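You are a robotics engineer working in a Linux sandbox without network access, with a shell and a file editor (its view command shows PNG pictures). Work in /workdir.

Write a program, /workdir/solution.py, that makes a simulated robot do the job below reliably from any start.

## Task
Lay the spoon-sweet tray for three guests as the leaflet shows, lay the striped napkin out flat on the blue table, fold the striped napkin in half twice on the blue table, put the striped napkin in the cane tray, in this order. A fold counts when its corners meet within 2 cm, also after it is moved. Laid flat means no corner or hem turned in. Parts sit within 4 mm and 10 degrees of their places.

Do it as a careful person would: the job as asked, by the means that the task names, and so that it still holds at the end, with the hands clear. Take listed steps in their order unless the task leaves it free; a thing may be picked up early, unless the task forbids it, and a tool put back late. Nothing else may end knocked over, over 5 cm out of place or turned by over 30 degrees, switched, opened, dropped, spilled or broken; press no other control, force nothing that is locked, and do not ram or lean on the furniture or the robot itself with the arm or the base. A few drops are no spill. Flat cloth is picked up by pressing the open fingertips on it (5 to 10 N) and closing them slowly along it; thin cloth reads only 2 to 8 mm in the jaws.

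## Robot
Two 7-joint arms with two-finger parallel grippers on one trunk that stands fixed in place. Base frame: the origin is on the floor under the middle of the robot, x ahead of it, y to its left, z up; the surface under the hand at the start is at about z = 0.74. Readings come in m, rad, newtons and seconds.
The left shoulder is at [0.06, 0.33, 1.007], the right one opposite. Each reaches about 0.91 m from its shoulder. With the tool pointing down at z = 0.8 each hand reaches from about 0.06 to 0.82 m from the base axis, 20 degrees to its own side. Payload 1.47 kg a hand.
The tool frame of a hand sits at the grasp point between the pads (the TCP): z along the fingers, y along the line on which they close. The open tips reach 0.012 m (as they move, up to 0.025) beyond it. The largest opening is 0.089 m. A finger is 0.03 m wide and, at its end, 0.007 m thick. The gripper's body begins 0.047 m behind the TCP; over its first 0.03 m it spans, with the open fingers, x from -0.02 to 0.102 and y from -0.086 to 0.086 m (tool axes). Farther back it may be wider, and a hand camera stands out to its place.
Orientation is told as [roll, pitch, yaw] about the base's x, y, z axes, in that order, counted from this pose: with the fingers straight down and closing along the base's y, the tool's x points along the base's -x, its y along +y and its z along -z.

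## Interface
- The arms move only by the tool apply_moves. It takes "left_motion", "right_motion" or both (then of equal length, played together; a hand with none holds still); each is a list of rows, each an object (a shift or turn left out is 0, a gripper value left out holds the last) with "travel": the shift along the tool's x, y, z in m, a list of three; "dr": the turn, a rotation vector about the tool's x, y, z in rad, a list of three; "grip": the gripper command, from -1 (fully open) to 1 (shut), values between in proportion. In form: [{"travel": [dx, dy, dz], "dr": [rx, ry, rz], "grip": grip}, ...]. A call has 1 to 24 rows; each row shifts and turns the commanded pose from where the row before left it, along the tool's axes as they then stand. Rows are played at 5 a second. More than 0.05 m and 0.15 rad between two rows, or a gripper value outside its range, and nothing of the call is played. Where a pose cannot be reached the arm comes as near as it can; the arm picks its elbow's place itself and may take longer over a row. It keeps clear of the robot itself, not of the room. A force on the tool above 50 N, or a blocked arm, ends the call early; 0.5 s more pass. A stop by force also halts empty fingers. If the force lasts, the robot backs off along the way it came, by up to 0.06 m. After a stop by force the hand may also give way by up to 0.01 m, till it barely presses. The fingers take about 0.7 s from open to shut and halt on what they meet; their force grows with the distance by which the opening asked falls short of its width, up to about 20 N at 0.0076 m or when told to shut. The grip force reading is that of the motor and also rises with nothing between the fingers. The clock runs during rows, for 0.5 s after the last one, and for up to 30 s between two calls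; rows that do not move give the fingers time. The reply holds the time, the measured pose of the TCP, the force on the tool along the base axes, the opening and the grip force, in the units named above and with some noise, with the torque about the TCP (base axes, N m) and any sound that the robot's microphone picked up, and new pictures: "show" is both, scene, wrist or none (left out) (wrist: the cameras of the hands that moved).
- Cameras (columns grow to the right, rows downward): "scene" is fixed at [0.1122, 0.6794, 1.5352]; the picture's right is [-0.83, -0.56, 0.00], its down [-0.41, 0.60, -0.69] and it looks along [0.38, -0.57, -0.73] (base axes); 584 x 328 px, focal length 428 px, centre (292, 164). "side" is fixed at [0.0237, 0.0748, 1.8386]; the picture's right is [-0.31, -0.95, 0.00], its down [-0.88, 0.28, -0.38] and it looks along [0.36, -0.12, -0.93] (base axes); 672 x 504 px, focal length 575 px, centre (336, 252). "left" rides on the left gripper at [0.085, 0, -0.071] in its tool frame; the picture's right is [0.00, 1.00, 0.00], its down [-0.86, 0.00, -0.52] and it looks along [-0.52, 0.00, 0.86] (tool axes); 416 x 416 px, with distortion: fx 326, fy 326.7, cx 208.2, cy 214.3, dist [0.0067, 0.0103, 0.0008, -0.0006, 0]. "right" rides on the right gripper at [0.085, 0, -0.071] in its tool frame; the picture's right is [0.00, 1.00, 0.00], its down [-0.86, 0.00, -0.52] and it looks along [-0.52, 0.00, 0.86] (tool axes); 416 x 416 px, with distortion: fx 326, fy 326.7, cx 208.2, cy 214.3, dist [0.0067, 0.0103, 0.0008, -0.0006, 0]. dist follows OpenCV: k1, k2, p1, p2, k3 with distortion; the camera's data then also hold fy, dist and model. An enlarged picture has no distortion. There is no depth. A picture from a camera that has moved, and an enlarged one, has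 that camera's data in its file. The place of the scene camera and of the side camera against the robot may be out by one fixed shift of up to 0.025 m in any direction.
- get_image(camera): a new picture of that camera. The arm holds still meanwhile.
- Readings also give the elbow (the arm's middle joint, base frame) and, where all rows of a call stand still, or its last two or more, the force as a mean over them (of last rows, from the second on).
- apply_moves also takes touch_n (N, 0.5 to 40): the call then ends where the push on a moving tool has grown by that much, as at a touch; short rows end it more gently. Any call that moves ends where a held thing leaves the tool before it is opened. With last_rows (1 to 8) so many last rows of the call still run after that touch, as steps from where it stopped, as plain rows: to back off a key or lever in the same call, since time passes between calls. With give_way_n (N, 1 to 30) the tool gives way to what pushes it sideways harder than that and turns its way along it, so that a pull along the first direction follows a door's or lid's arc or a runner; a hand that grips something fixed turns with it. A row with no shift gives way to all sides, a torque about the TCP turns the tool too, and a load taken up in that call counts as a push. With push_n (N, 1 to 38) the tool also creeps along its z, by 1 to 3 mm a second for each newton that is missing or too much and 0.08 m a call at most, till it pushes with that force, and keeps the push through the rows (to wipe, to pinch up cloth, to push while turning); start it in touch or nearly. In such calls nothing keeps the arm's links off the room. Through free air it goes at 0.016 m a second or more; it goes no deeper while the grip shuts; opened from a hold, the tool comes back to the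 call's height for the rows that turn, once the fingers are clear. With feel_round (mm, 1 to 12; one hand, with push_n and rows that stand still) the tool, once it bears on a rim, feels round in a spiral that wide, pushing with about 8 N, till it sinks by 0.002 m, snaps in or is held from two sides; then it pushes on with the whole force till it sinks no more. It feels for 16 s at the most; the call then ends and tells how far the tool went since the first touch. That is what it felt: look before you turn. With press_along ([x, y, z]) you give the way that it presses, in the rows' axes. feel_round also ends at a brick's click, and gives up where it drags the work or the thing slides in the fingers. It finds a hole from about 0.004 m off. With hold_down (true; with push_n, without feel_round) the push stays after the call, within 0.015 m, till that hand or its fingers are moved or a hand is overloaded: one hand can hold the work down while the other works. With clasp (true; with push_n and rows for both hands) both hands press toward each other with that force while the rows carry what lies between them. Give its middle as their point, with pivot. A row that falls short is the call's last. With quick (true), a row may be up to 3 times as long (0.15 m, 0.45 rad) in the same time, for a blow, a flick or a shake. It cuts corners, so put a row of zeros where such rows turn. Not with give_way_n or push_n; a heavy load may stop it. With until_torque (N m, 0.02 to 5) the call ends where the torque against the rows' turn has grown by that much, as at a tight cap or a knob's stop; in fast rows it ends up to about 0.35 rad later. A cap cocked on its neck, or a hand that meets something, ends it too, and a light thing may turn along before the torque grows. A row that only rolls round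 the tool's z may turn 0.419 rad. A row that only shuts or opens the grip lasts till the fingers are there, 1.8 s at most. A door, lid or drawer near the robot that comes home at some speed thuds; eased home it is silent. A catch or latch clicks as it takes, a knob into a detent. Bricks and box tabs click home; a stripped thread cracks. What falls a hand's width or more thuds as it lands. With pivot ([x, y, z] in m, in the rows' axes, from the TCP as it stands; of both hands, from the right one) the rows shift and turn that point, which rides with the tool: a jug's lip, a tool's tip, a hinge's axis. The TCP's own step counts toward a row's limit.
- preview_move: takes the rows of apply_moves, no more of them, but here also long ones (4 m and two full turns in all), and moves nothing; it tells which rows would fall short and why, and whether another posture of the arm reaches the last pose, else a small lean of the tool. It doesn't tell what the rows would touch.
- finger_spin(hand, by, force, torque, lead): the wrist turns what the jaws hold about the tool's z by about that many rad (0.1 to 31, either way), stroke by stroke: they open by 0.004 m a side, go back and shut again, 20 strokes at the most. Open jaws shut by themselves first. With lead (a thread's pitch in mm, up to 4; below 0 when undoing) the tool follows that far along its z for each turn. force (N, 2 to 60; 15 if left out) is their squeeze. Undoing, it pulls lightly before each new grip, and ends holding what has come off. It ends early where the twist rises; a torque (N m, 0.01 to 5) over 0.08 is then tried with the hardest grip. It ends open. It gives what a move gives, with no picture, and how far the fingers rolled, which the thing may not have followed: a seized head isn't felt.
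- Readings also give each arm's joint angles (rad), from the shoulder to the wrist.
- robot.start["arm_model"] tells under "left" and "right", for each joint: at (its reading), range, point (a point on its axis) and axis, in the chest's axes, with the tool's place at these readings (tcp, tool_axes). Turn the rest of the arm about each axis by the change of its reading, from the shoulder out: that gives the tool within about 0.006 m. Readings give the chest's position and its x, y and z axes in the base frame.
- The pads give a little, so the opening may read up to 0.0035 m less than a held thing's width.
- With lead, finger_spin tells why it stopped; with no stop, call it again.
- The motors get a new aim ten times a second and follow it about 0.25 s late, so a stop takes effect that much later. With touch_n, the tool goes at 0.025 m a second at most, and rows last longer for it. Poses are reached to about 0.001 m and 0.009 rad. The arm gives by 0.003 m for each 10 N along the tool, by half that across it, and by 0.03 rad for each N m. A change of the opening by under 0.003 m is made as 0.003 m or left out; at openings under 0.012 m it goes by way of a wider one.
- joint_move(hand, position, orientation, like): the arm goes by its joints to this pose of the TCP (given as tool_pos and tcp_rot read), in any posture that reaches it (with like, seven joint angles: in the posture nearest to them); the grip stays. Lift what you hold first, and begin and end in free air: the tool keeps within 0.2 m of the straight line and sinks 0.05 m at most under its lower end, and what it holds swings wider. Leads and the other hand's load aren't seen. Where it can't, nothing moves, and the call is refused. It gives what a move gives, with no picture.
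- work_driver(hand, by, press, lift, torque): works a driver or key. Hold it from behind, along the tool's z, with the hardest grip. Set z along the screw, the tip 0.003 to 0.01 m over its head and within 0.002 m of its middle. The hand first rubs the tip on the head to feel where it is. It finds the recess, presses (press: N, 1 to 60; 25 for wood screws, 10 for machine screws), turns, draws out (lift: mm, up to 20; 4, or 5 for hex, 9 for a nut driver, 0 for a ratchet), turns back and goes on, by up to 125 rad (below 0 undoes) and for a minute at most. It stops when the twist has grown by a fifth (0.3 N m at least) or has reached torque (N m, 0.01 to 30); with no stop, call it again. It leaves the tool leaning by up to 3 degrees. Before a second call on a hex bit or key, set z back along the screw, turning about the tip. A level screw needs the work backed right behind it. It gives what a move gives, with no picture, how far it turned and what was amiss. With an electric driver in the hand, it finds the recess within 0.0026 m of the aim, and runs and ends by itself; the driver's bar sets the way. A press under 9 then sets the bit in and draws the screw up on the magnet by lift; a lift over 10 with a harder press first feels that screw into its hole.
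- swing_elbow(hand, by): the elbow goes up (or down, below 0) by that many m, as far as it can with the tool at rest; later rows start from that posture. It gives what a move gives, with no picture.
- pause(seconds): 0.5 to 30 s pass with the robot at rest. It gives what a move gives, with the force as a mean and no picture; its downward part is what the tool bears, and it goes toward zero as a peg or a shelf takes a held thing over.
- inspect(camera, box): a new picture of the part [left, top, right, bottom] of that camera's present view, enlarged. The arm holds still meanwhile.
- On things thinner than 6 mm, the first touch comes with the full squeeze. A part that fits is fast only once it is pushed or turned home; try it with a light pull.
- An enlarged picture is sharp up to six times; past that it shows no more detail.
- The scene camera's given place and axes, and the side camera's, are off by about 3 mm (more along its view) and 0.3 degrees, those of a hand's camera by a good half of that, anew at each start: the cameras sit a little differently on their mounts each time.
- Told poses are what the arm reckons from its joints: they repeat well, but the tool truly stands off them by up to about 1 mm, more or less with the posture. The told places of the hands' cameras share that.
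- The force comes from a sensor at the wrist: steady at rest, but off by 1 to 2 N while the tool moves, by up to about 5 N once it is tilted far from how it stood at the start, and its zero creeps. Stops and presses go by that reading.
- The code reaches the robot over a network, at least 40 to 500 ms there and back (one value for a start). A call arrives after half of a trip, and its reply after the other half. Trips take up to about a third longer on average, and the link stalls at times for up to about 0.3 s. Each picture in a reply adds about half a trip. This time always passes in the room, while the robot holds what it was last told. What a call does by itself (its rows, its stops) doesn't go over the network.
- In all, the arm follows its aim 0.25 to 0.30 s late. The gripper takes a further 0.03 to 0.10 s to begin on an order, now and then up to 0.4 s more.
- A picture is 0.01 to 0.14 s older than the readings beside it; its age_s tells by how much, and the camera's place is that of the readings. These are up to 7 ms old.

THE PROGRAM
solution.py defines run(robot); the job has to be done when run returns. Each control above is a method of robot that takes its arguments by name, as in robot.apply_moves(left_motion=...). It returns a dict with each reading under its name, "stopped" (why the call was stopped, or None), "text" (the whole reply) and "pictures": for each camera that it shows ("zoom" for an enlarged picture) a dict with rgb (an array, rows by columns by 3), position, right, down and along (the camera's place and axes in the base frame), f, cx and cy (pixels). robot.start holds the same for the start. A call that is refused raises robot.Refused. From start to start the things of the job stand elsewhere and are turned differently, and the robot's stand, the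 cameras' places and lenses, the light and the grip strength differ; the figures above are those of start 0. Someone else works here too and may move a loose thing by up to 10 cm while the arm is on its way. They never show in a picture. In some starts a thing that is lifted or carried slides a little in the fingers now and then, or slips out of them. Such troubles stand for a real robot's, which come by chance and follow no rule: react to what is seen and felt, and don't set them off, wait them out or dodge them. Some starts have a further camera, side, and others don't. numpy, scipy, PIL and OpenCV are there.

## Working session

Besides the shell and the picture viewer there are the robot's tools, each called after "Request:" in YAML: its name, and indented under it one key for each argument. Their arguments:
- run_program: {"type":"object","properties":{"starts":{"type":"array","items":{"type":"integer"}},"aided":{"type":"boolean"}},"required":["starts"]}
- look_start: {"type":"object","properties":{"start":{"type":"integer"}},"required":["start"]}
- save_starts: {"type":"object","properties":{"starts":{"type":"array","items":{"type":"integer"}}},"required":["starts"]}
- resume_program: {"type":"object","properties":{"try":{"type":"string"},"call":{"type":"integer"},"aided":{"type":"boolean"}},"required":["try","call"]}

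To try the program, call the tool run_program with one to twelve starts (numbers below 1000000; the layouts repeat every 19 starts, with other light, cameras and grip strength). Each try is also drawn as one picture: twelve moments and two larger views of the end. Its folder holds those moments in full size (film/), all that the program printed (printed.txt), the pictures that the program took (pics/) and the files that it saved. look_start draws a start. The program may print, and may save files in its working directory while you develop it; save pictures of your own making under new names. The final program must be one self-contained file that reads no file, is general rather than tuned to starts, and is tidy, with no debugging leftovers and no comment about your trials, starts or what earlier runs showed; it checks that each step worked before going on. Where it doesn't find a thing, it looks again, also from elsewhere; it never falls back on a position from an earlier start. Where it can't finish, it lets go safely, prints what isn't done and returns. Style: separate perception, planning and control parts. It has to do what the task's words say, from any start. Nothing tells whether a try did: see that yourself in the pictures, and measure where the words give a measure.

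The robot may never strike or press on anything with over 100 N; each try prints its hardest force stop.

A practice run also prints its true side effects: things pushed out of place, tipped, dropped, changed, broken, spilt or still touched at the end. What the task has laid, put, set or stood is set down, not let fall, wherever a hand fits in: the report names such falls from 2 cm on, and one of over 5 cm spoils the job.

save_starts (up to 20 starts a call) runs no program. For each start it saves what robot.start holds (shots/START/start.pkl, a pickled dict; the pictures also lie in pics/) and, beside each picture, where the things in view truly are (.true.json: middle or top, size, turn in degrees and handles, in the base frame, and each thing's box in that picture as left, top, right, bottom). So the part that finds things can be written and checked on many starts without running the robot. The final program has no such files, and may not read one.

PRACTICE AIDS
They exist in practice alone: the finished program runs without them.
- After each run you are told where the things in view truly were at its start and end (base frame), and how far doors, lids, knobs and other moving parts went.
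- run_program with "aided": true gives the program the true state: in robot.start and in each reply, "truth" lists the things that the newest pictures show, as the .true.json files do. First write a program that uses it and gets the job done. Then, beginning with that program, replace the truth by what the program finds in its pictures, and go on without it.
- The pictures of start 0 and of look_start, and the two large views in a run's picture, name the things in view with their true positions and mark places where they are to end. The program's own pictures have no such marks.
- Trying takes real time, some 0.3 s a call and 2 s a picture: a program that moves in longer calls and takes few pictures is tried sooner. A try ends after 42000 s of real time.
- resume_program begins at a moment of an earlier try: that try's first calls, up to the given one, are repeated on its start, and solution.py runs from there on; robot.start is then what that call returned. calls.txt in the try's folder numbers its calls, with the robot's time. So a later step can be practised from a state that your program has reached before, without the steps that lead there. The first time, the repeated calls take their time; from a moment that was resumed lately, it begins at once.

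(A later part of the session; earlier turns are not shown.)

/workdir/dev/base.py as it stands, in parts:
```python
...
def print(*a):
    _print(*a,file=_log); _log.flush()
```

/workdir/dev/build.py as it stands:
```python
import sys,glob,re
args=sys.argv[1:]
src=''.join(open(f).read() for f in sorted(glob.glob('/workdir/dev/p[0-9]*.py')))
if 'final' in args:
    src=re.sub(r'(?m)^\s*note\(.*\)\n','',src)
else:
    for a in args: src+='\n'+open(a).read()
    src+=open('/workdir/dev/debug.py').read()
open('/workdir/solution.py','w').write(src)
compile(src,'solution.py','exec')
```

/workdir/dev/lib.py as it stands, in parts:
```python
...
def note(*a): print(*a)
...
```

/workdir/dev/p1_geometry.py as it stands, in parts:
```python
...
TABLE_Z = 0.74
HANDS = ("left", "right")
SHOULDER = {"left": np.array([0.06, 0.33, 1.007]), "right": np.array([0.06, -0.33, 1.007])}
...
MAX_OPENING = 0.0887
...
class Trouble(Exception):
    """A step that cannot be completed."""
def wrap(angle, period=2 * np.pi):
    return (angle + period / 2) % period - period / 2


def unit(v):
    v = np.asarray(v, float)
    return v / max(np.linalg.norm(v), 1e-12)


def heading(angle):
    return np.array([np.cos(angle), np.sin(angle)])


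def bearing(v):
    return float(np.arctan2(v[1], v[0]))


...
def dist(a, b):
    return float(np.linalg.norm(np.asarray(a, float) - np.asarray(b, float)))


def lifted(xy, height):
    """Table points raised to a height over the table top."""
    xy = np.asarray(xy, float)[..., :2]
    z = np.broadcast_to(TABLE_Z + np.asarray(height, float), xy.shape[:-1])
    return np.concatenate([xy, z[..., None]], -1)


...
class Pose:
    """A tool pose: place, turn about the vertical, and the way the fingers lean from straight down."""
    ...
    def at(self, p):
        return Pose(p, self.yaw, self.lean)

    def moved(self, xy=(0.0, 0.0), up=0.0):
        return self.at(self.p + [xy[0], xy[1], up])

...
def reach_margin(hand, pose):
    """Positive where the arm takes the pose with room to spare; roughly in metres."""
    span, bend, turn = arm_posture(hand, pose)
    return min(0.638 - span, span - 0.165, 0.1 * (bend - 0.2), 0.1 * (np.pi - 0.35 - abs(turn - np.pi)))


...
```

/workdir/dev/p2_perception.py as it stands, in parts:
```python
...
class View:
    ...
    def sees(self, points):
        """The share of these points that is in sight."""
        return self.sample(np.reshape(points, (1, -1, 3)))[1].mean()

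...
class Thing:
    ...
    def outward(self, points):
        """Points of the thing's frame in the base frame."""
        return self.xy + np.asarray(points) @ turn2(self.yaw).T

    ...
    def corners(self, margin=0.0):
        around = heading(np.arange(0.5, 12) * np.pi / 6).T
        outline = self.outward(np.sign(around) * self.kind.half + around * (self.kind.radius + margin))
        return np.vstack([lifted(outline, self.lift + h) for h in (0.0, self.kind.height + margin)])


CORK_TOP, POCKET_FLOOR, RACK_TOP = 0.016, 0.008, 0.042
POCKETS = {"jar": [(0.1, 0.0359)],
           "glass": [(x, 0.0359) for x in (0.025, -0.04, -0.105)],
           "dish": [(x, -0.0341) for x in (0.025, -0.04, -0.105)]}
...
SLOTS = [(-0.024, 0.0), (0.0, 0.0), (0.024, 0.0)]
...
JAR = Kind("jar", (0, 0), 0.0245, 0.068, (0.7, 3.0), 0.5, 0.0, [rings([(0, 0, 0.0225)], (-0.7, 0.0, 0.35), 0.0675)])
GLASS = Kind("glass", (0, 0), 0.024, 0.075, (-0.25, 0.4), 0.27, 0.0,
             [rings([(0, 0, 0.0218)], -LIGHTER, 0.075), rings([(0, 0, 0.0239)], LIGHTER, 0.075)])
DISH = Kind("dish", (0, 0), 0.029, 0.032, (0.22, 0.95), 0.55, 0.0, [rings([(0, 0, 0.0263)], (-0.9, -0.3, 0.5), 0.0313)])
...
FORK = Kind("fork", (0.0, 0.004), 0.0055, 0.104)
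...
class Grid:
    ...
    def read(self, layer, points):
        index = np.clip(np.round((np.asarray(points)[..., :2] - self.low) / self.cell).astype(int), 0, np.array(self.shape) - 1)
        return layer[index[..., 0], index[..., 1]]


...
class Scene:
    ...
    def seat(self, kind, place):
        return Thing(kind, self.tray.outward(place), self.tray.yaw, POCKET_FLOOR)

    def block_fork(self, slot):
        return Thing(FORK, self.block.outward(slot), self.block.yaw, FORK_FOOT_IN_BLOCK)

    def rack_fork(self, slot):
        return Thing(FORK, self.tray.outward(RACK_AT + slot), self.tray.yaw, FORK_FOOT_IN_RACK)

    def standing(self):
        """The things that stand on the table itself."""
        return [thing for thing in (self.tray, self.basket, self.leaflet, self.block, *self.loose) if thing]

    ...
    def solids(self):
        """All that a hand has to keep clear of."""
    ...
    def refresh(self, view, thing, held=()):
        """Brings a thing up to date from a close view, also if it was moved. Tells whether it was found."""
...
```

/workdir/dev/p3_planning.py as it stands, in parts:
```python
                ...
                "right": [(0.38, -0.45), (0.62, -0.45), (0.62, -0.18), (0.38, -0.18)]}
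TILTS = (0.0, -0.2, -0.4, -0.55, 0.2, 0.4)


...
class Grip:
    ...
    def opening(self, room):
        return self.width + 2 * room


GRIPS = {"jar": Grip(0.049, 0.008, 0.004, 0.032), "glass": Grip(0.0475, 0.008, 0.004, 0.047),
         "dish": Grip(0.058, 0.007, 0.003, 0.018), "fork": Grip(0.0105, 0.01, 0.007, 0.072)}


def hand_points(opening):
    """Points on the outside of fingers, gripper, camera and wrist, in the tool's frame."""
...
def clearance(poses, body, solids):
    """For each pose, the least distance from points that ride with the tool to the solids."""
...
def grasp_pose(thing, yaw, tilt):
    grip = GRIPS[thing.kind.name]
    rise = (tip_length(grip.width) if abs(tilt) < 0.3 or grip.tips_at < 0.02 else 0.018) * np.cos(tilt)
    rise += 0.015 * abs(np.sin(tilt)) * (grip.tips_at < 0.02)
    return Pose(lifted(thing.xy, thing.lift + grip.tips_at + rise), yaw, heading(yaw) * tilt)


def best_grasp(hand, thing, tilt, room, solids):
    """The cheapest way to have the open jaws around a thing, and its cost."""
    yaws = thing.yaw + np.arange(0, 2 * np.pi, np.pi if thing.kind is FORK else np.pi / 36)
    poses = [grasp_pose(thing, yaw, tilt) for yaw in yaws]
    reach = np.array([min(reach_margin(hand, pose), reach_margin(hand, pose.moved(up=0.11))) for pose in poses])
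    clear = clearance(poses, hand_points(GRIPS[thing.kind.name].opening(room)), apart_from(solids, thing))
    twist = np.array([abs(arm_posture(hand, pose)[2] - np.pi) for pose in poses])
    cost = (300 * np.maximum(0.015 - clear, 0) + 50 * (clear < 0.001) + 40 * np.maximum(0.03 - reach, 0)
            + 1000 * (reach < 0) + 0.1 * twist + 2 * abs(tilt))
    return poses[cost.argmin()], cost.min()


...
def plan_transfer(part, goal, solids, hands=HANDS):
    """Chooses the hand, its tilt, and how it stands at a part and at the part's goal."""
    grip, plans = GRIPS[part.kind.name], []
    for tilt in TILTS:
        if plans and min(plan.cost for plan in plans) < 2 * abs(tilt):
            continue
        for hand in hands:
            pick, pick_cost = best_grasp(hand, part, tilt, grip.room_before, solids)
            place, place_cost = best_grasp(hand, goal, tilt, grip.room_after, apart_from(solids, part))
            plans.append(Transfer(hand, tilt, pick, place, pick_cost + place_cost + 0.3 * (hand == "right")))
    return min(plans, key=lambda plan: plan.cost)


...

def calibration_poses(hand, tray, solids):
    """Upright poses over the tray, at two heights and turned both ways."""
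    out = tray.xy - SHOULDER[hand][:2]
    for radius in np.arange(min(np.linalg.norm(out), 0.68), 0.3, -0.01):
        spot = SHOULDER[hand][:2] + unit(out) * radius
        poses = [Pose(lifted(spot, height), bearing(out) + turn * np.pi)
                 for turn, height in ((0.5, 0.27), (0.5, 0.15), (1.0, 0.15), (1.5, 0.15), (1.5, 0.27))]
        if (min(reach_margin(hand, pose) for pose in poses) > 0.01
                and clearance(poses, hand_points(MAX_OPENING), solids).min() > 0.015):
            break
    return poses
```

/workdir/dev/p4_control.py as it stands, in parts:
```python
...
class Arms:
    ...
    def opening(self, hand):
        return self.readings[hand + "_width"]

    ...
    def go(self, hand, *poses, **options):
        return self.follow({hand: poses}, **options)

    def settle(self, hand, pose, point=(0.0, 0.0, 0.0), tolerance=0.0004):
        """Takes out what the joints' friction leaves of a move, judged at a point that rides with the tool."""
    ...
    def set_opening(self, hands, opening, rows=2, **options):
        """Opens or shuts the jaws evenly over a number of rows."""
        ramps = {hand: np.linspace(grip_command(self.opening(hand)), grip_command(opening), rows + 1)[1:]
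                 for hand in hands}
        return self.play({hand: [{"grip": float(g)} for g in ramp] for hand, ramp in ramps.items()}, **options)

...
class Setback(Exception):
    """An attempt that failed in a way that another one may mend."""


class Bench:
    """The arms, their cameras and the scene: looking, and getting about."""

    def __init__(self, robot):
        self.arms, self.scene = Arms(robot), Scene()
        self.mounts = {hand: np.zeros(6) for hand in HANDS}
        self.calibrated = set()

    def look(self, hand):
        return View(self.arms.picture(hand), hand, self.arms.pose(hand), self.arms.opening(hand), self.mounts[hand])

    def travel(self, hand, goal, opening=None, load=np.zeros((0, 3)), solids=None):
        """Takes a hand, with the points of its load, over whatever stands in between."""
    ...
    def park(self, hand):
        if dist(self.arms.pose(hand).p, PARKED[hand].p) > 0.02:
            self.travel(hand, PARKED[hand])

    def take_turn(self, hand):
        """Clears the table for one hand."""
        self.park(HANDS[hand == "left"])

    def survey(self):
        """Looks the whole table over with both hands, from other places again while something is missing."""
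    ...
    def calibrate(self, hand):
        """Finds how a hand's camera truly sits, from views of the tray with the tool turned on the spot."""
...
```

View /workdir/v/a.png

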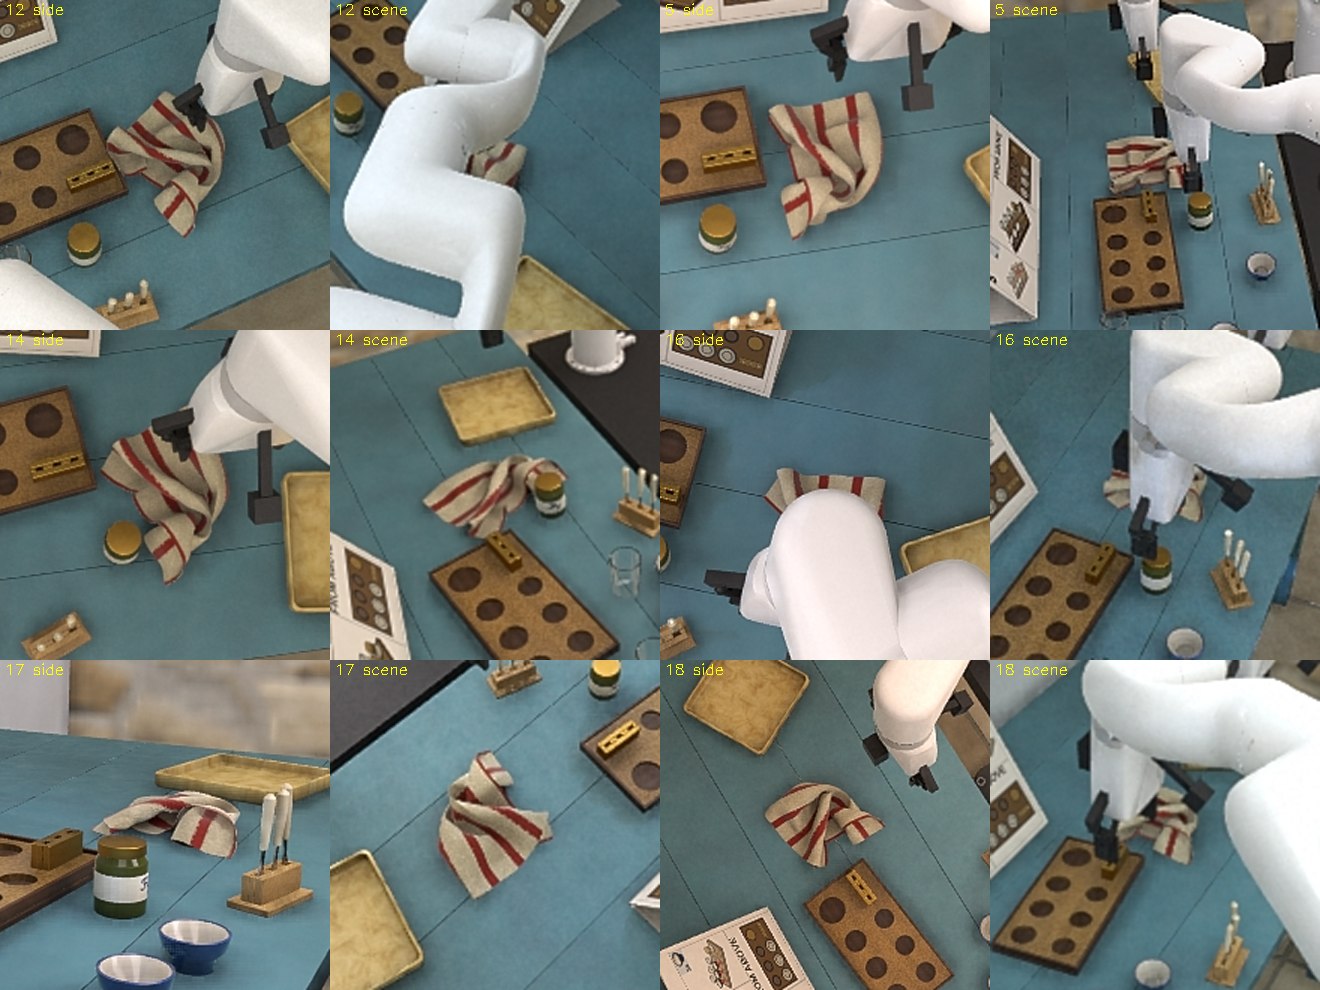

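```bash
cd /workdir/dev; cat > p5_tray.py <<'E'


HOVER = 0.095
POCKET_PROBES = [(0.0, 0.0)] + [radius * heading(angle) for radius, first, count in ((0.0018, 0.0, 6), (0.0036, 0.3, 10))
                                for angle in first + np.arange(count) * (count // 2 - 1 + count % 4 // 2 * (count > 6)) * 0 + np.arange(count) * 2 * np.pi / count]
SLOT_PROBES = [(x, y) for y in (0.0, 0.003, -0.003) for x in (0.0, 0.0014, -0.0014, 0.0028, -0.0028)]
E
cat > p5_tray.py <<'E'


HOVER = 0.095
POCKET_PROBES = [(0.0, 0.0), *(0.0018 * heading(np.pi / 3 * step) for step in (0, 3, 1, 4, 2, 5)),
                 *(0.0036 * heading(np.pi / 5 * step) for step in range(10))]
SLOT_PROBES = [(x, y) for xs, ys in (((0.0, 0.0015, -0.0015), (0.0, 0.003, -0.003)), ((0.003, -0.003), (0.0, 0.003, -0.003)))
               for y in ys for x in xs]


@dataclass
class Hold:
    """A part in the jaws: where its foot and its outline are in the tool's frame."""
    part: Thing
    plan: Transfer
    foot: np.ndarray
    outline: np.ndarray


class TrayLayer:
    """Sets the jar, the glasses, the dishes and the forks into the serving tray."""

    def __init__(self, bench):
        self.bench, self.arms, self.scene = bench, bench.arms, bench.scene

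    def lay(self):
        for kind in (JAR, GLASS, DISH):
            for place in POCKETS[kind.name]:
                persist(f"a {kind.name} is not in its pocket", self.seat_part, kind, place)
        for slot in SLOTS:
            persist("a fork is not in the rack", self.stand_fork, slot)

    def seat_part(self, kind, place):
        scene = self.scene
        parts = [part for part in scene.loose if part.kind is kind]
        if not parts:
            self.bench.survey()
            raise Setback("it is not to be seen")
        part = min(parts, key=lambda part: (part.lift == 0, dist(part.xy, scene.tray.xy)))
        hold = self.pick(part, lambda: part, lambda: scene.seat(kind, place))
        scene.loose.remove(part)
        self.put(hold, lambda: scene.seat(kind, place))
        view = self.bench.look(hold.plan.hand)
        scene.refresh(view, scene.tray, [scene.seat(kind, place)])
        found = scene.seat(kind, place)
        seen = scene.refresh(view, found)
        note('SEATED', kind.name, (found.xy - scene.seat(kind, place).xy) * 1000, seen)
        if seen and dist(found.xy, scene.seat(kind, place).xy) > 0.004:
            scene.loose.append(found)
            raise Setback("it does not sit in it")
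        scene.seated.append((kind, place))

    def stand_fork(self, slot):
        scene = self.scene
        if not scene.forks_in_block:
            raise Trouble("a fork is not in the rack: none is left in the block")
        source = scene.forks_in_block[0]
        hold = self.pick(scene.block, lambda: scene.block_fork(source), lambda: scene.rack_fork(slot))
        scene.forks_in_block.remove(source)
        self.put(hold, lambda: scene.rack_fork(slot))
        scene.forks_in_rack.append(slot)
        view = self.bench.look(hold.plan.hand)

    def hover_over(self, mark, part, goal):
        """Plans a part's transfer and brings the open hand over it, again if a close look shows things moved."""
        bench, scene = self.bench, self.scene
        grip = GRIPS[part().kind.name]
        for _ in range(4):
            plan = plan_transfer(part(), goal(), scene.solids())
            note('PLAN', part().kind.name, plan)
            planned = [thing.xy for thing in scene.standing()]
            bench.take_turn(plan.hand)
            bench.calibrate(plan.hand)
            bench.travel(plan.hand, plan.pick.moved(up=HOVER), grip.opening(grip.room_before))
            view = bench.look(plan.hand)
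            if not scene.refresh(view, mark):
                bench.survey()
                raise Setback("it is not where it was")
            for thing in scene.loose:
                if thing is not mark and dist(thing.xy, mark.xy) < 0.15 and view.sees(thing.corners()) > 0.8:
                    scene.refresh(view, thing)
            if max(dist(xy, thing.xy) for xy, thing in zip(planned, scene.standing())) < 0.012:
                return plan
        raise Setback("it is never found where it was last seen")

    def pick(self, mark, part, goal):
        """Grips a part, whose place follows from the `mark`; `part` and `goal` tell where they are now."""
        arms, plan = self.arms, self.hover_over(mark, part, goal)
        part, hand = part(), plan.hand
        grip = GRIPS[part.kind.name]
        yaw = plan.pick.yaw + (wrap(part.yaw - plan.pick.yaw, np.pi) if part.kind is FORK else 0)
        grasp = grasp_pose(part, yaw, plan.tilt)
        above = grasp.moved(up=part.kind.height - grip.tips_at + 0.006)
        arms.go(hand, above)
        arms.settle(hand, above, tolerance=0.001)
        if arms.go(hand, grasp, touch_n=8) != "done":
            arms.go(hand, grasp.moved(up=HOVER))
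            raise Setback("the fingers met something")
        arms.settle(hand, grasp)
        arms.set_opening([hand], max(grip.width - 0.009, 0), rows=5)
        if not grip.holds(arms.opening(hand)):
            self.let_go(hand, grip.opening(grip.room_before))
            raise Setback("the jaws missed it")
        grasp = arms.pose(hand)
        return Hold(part, plan, (lifted(part.xy, part.lift) - grasp.p) @ grasp.R * [1, 0, 1],
                    (part.corners() - grasp.p) @ grasp.R)

    def let_go(self, hand, opening):
        arms = self.arms
        arms.set_opening([hand], opening, rows=4)
        arms.go(hand, arms.pose(hand).moved(up=0.04), speed=0.08)
        arms.go(hand, arms.pose(hand).moved(up=HOVER - 0.04))

    def in_hand(self, hold):
        """The held part as it stands now."""
        pose = self.arms.pose(hold.plan.hand)
        foot = pose.p + pose.R @ hold.foot
        return Thing(hold.part.kind, foot[:2], pose.yaw, foot[2] - TABLE_Z)

    def check_hold(self, hold):
        hand = hold.plan.hand
        if not GRIPS[hold.part.kind.name].holds(self.arms.opening(hand)):
            self.bench.survey()
            raise Setback("it slipped from the fingers")

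    def put(self, hold, goal):
        """Carries a part to its goal, lowers it by touch, at places round about if it meets the rim, and lets go."""
        bench, arms, scene = self.bench, self.arms, self.scene
        hand, kind = hold.plan.hand, hold.part.kind
        rim, probes = (RACK_TOP, SLOT_PROBES) if kind is FORK else (CORK_TOP, POCKET_PROBES)

        def over(height, offset=(0.0, 0.0)):
            yaw = hold.plan.place.yaw + (wrap(goal().yaw - hold.plan.place.yaw, np.pi) if kind is FORK else 0)
            pose = Pose([0, 0, 0], yaw, heading(yaw) * hold.plan.tilt)
            return pose.at(lifted(goal().outward(offset), height) - pose.R @ hold.foot)

        def aim():
            for _ in range(3):
                before = goal().xy
                bench.travel(hand, over(rim + 0.04), load=hold.outline)
                self.check_hold(hold)
                seen = scene.refresh(bench.look(hand), scene.tray, [self.in_hand(hold)])
                if not seen:
                    bench.travel(hand, over(rim + 0.12), load=hold.outline)
                    scene.refresh(bench.look(hand), scene.tray, [self.in_hand(hold)])
                if dist(before, goal().xy) < 0.012:
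                    return

        arms.go(hand, arms.pose(hand).moved(up=0.045), speed=0.08)
        self.check_hold(hold)
        bench.look(hand)  # DEBUG
        aim()
        for count, offset in enumerate(probes):
            if count in (3, 9):
                aim()
            arms.go(hand, over(rim + 0.004, offset), speed=0.1)
            arms.settle(hand, over(rim + 0.004, offset), hold.foot)
            outcome = arms.go(hand, arms.pose(hand).moved(up=goal().lift - rim - 0.009), speed=0.007, touch_n=3)
            self.check_hold(hold)
            depth = self.in_hand(hold).lift
            note('DOWN', kind.name, count, outcome, depth, (self.in_hand(hold).xy - goal().xy) * 1000)
            if outcome == "touch" and abs(depth - goal().lift) < 0.0035:
                return self.let_go(hand, GRIPS[kind.name].opening(GRIPS[kind.name].room_after))
            arms.go(hand, arms.pose(hand).moved(up=rim + 0.004 - min(depth, rim)), speed=0.05)
            if depth > rim + 0.004 or outcome != "touch":
                aim()
        raise Trouble(f"a {kind.name} does not go into its place")
E
python3 - <<'E'
import re
s=open('p3_planning.py').read()
s=s.replace('''        return self.width + 2 * room

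''','''        return self.width + 2 * room

    def holds(self, opening):
        return abs(opening - self.width + 0.0015) < 0.004

''')
s=s.replace('''    cost = (300 * np.maximum(0.015 - clear, 0) + 50 * (clear < 0.001) + 40 * np.maximum(0.03 - reach, 0)
            + 1000 * (reach < 0) + 0.1 * twist + 2 * abs(tilt))''','''    cost = (2e4 * np.maximum(0.015 - clear, 0) ** 2 + 50 * (clear < 0.001) + 40 * np.maximum(0.03 - reach, 0)
            + 1000 * (reach < 0) + 0.1 * twist + TILT_COST * abs(tilt))''')
s=s.replace("min(plan.cost for plan in plans) < 2 * abs(tilt)","min(plan.cost for plan in plans) < 2 * TILT_COST * abs(tilt)")
s=s.replace("TILTS = (0.0, -0.2, -0.4, -0.55, 0.2, 0.4)\n","TILTS = (0.0, -0.2, 0.2, -0.4, 0.4, -0.55)\nTILT_COST = 5.0\n")
old=s[s.index('def calibration_poses'):]
new='''def calibration_poses(hand, tray, solids):
    """Upright poses over the tray, at two heights and turned both ways."""
    out = tray.xy - SHOULDER[hand][:2]
    for radius, low in itertools.product(np.arange(min(np.linalg.norm(out), 0.68), 0.3, -0.01), (0.11, 0.15, 0.19)):
        spot = SHOULDER[hand][:2] + unit(out) * radius
        poses = [Pose(lifted(spot, low + rise), bearing(out) + turn * np.pi)
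                 for turn, rise in ((0.5, 0.13), (0.5, 0.0), (1.0, 0.0), (1.5, 0.0), (1.5, 0.13))]
        if (min(reach_margin(hand, pose) for pose in poses) > 0.01
                and clearance(poses, hand_points(MAX_OPENING), solids).min() > 0.015):
            break
    return poses

'''
s=s.replace(old,new)
open('p3_planning.py','w').write(s)
s=open('p4_control.py').read()
s=s.replace('''    """An attempt that failed in a way that another one may mend."""

''','''    """An attempt that failed in a way that another one may mend."""


def persist(complaint, step, *arguments, attempts=6):
    """Repeats a step after each setback, and gives up with the complaint in the end."""
    for _ in range(attempts):
        try:
            return step(*arguments)
        except Setback as setback:
            note('SETBACK', setback)
            reason = setback
    raise Trouble(f"{complaint}: {reason}")

''')
open('p4_control.py','w').write(s)
E
cat > p9_run.py <<'E'


def run(robot):
    bench = Bench(robot)
    try:
        bench.survey()
        TrayLayer(bench).lay()
        for hand in HANDS:
            bench.park(hand)
    except Trouble as trouble:
        print("Not done:", trouble)
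E
python3 build.py; cat t2.py | head -30; OMP_NUM_THREADS=1 python3 t2.py | tail -22
```

```text
import sys,time; sys.path.insert(0,'dev')
from lib import *
import cam
def scene_of(s):
    T=cam.truth(s); S=Scene()
    def g(n): return [t for t in T if t['name']==n and 'centre' in t]
    mk=lambda k,t: Thing(k,np.array(t['centre'][:2]),np.radians(t['yaw']))
    S.tray=mk(TRAY,g('serving tray')[0]); S.block=mk(BLOCK,g('fork block')[0]) if g('fork block') else None
    if g('leaflet'): S.leaflet=mk(LEAFLET,g('leaflet')[0]); S.leaflet.yaw+=np.pi/2
    for k,n in ((JAR,'fig sweet jar'),(GLASS,'guest glass'),(DISH,'sweet dish')): S.loose+=[mk(k,t) for t in g(n)]
    return S
if __name__=='__main__':
  for s in range(19):
    S=scene_of(s); line=f'{s:2d} '
    for k in (JAR,GLASS,DISH):
        for place in POCKETS[k.name]:
            P=[(plan_transfer(p,S.seat(k,place),S.solids()),p) for p in S.loose if p.kind is k]
            if not P: line+=' ---- '; continue
            pl,p=min(P,key=lambda a:a[0].cost); line+=' %s%s%s:%.1f'%(k.name[0],pl.hand[0].upper(),'' if pl.tilt==0 else pl.tilt,pl.cost)
            S.loose.remove(p); S.seated.append((k,place))
    if S.block:
      for a in SLOTS:
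        pl=plan_transfer(S.block_fork(a),S.rack_fork(a),S.solids()); line+=' f%s%s:%.1f'%(pl.hand[0].upper(),'' if pl.tilt==0 else pl.tilt,pl.cost)
        S.forks_in_block.remove(a); S.forks_in_rack.append(a)
    print(line,flush=True)
 0  jL:0.0 gL:0.0 gL:0.1 gL:0.1 dL:1.7 dR:2.0 dL:2.0 fL:0.2 fL:0.2 fL:0.2
 1  jL:0.0 gL:0.1 gL:0.1 gL:0.1 dL:1.7 dL:1.8 dL:2.8 fL:0.2 fL:0.2 fL:0.2
 2  jL:0.0 gL:0.0 gL:0.1 gL:0.1 dL:1.6 dL:1.7 dL:2.0 fL:0.2 fL:0.2 fL:0.2
 3  jL:0.0 gL:0.0 gL:0.0 gL:0.0 dL:1.7 dL:2.0 dL:2.0 fL:0.1 fL:0.1 fL:0.1
 4  jL-0.2:2.2 gL:0.2 gL:0.1 gL-0.2:2.1 dL:1.7 dL:1.7 dL:1.7 fL:0.2 fL:0.2 fL:0.2
 5  jL:0.0 gL:0.0 gL:0.1 gL:0.1 dL:1.9 dR:2.0 dL:2.0 fL:0.2 fL:0.1 fL:0.1
 6  jL:0.0 gL:0.0 gL:0.1 gL:0.0 dL:1.7 dL:1.7 dL:1.9 fL:0.2 fL:0.2 fL:0.2
 7  jL:0.0 gL:0.0 gL:0.0 gL:0.7 dL:1.7 dL:1.8 dL:1.9 fL:0.1 fL:0.1 fL:0.1
 8  jL:0.6 gL:0.1 gL:0.1 gL:0.1 dL:1.7 dL:1.7 dL:1.9 fL:0.3 fL:0.3 fL:0.3
 9  jL:0.0 gL:0.0 gL:0.1 gL:0.0 dL:1.7 dL:2.0 dL:2.0 fL:0.2 fL:0.2 fL:0.2
10  jL:0.0 gL:0.0 gL:0.1 gL:0.0 dL:1.7 dR:2.0 dL:2.5 fL:0.2 fL:0.2 fL:0.2
11  jL:0.0 gL:0.0 gL:0.0 gL:0.0 dL:1.7 dR:2.0 dR:2.0 fL:0.2 fL:0.2 fL:0.2
12  jL:0.0 gL:0.1 gL:0.1 gL:0.1 dL:1.7 dL:1.8 dL:2.0 fL:0.2 fL:0.2 fL:0.2
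13  jL:0.0 gL:0.0 gL:0.1 gL:0.3 dL:1.6 dL:1.9 dL:1.9 fL:0.1 fL:0.1 fL:0.1
14  jL:0.0 gL:0.0 gL:0.1 gL:0.1 dL:1.7 dL0.2:4.0 dL0.2:4.9 fR:0.5 fL:0.1 fL:0.1
15  jL-0.2:2.7 gL-0.2:2.2 gL:0.7 gL-0.4:4.1 dL:1.7 dL:1.7 dL:1.9 fR:0.5 fR:0.5 fR:0.5
16  jL:0.0 gL:0.1 gL:0.1 gL:0.1 dL:1.9 dL:1.9 dL:2.0 fL:0.1 fL:0.1 fL:0.1
17  jL:0.0 gL:0.0 gL:0.1 gL:0.1 dL:1.7 dR:2.2 dL0.2:4.3 fL:0.2 fL:0.2 fL:0.2
18  jL-0.2:2.1 gL:0.1 gL:0.1 gL:0.1 dL:1.6 dL:1.7 dL:1.9 fL:0.2 fL:0.4 fR:0.5
```

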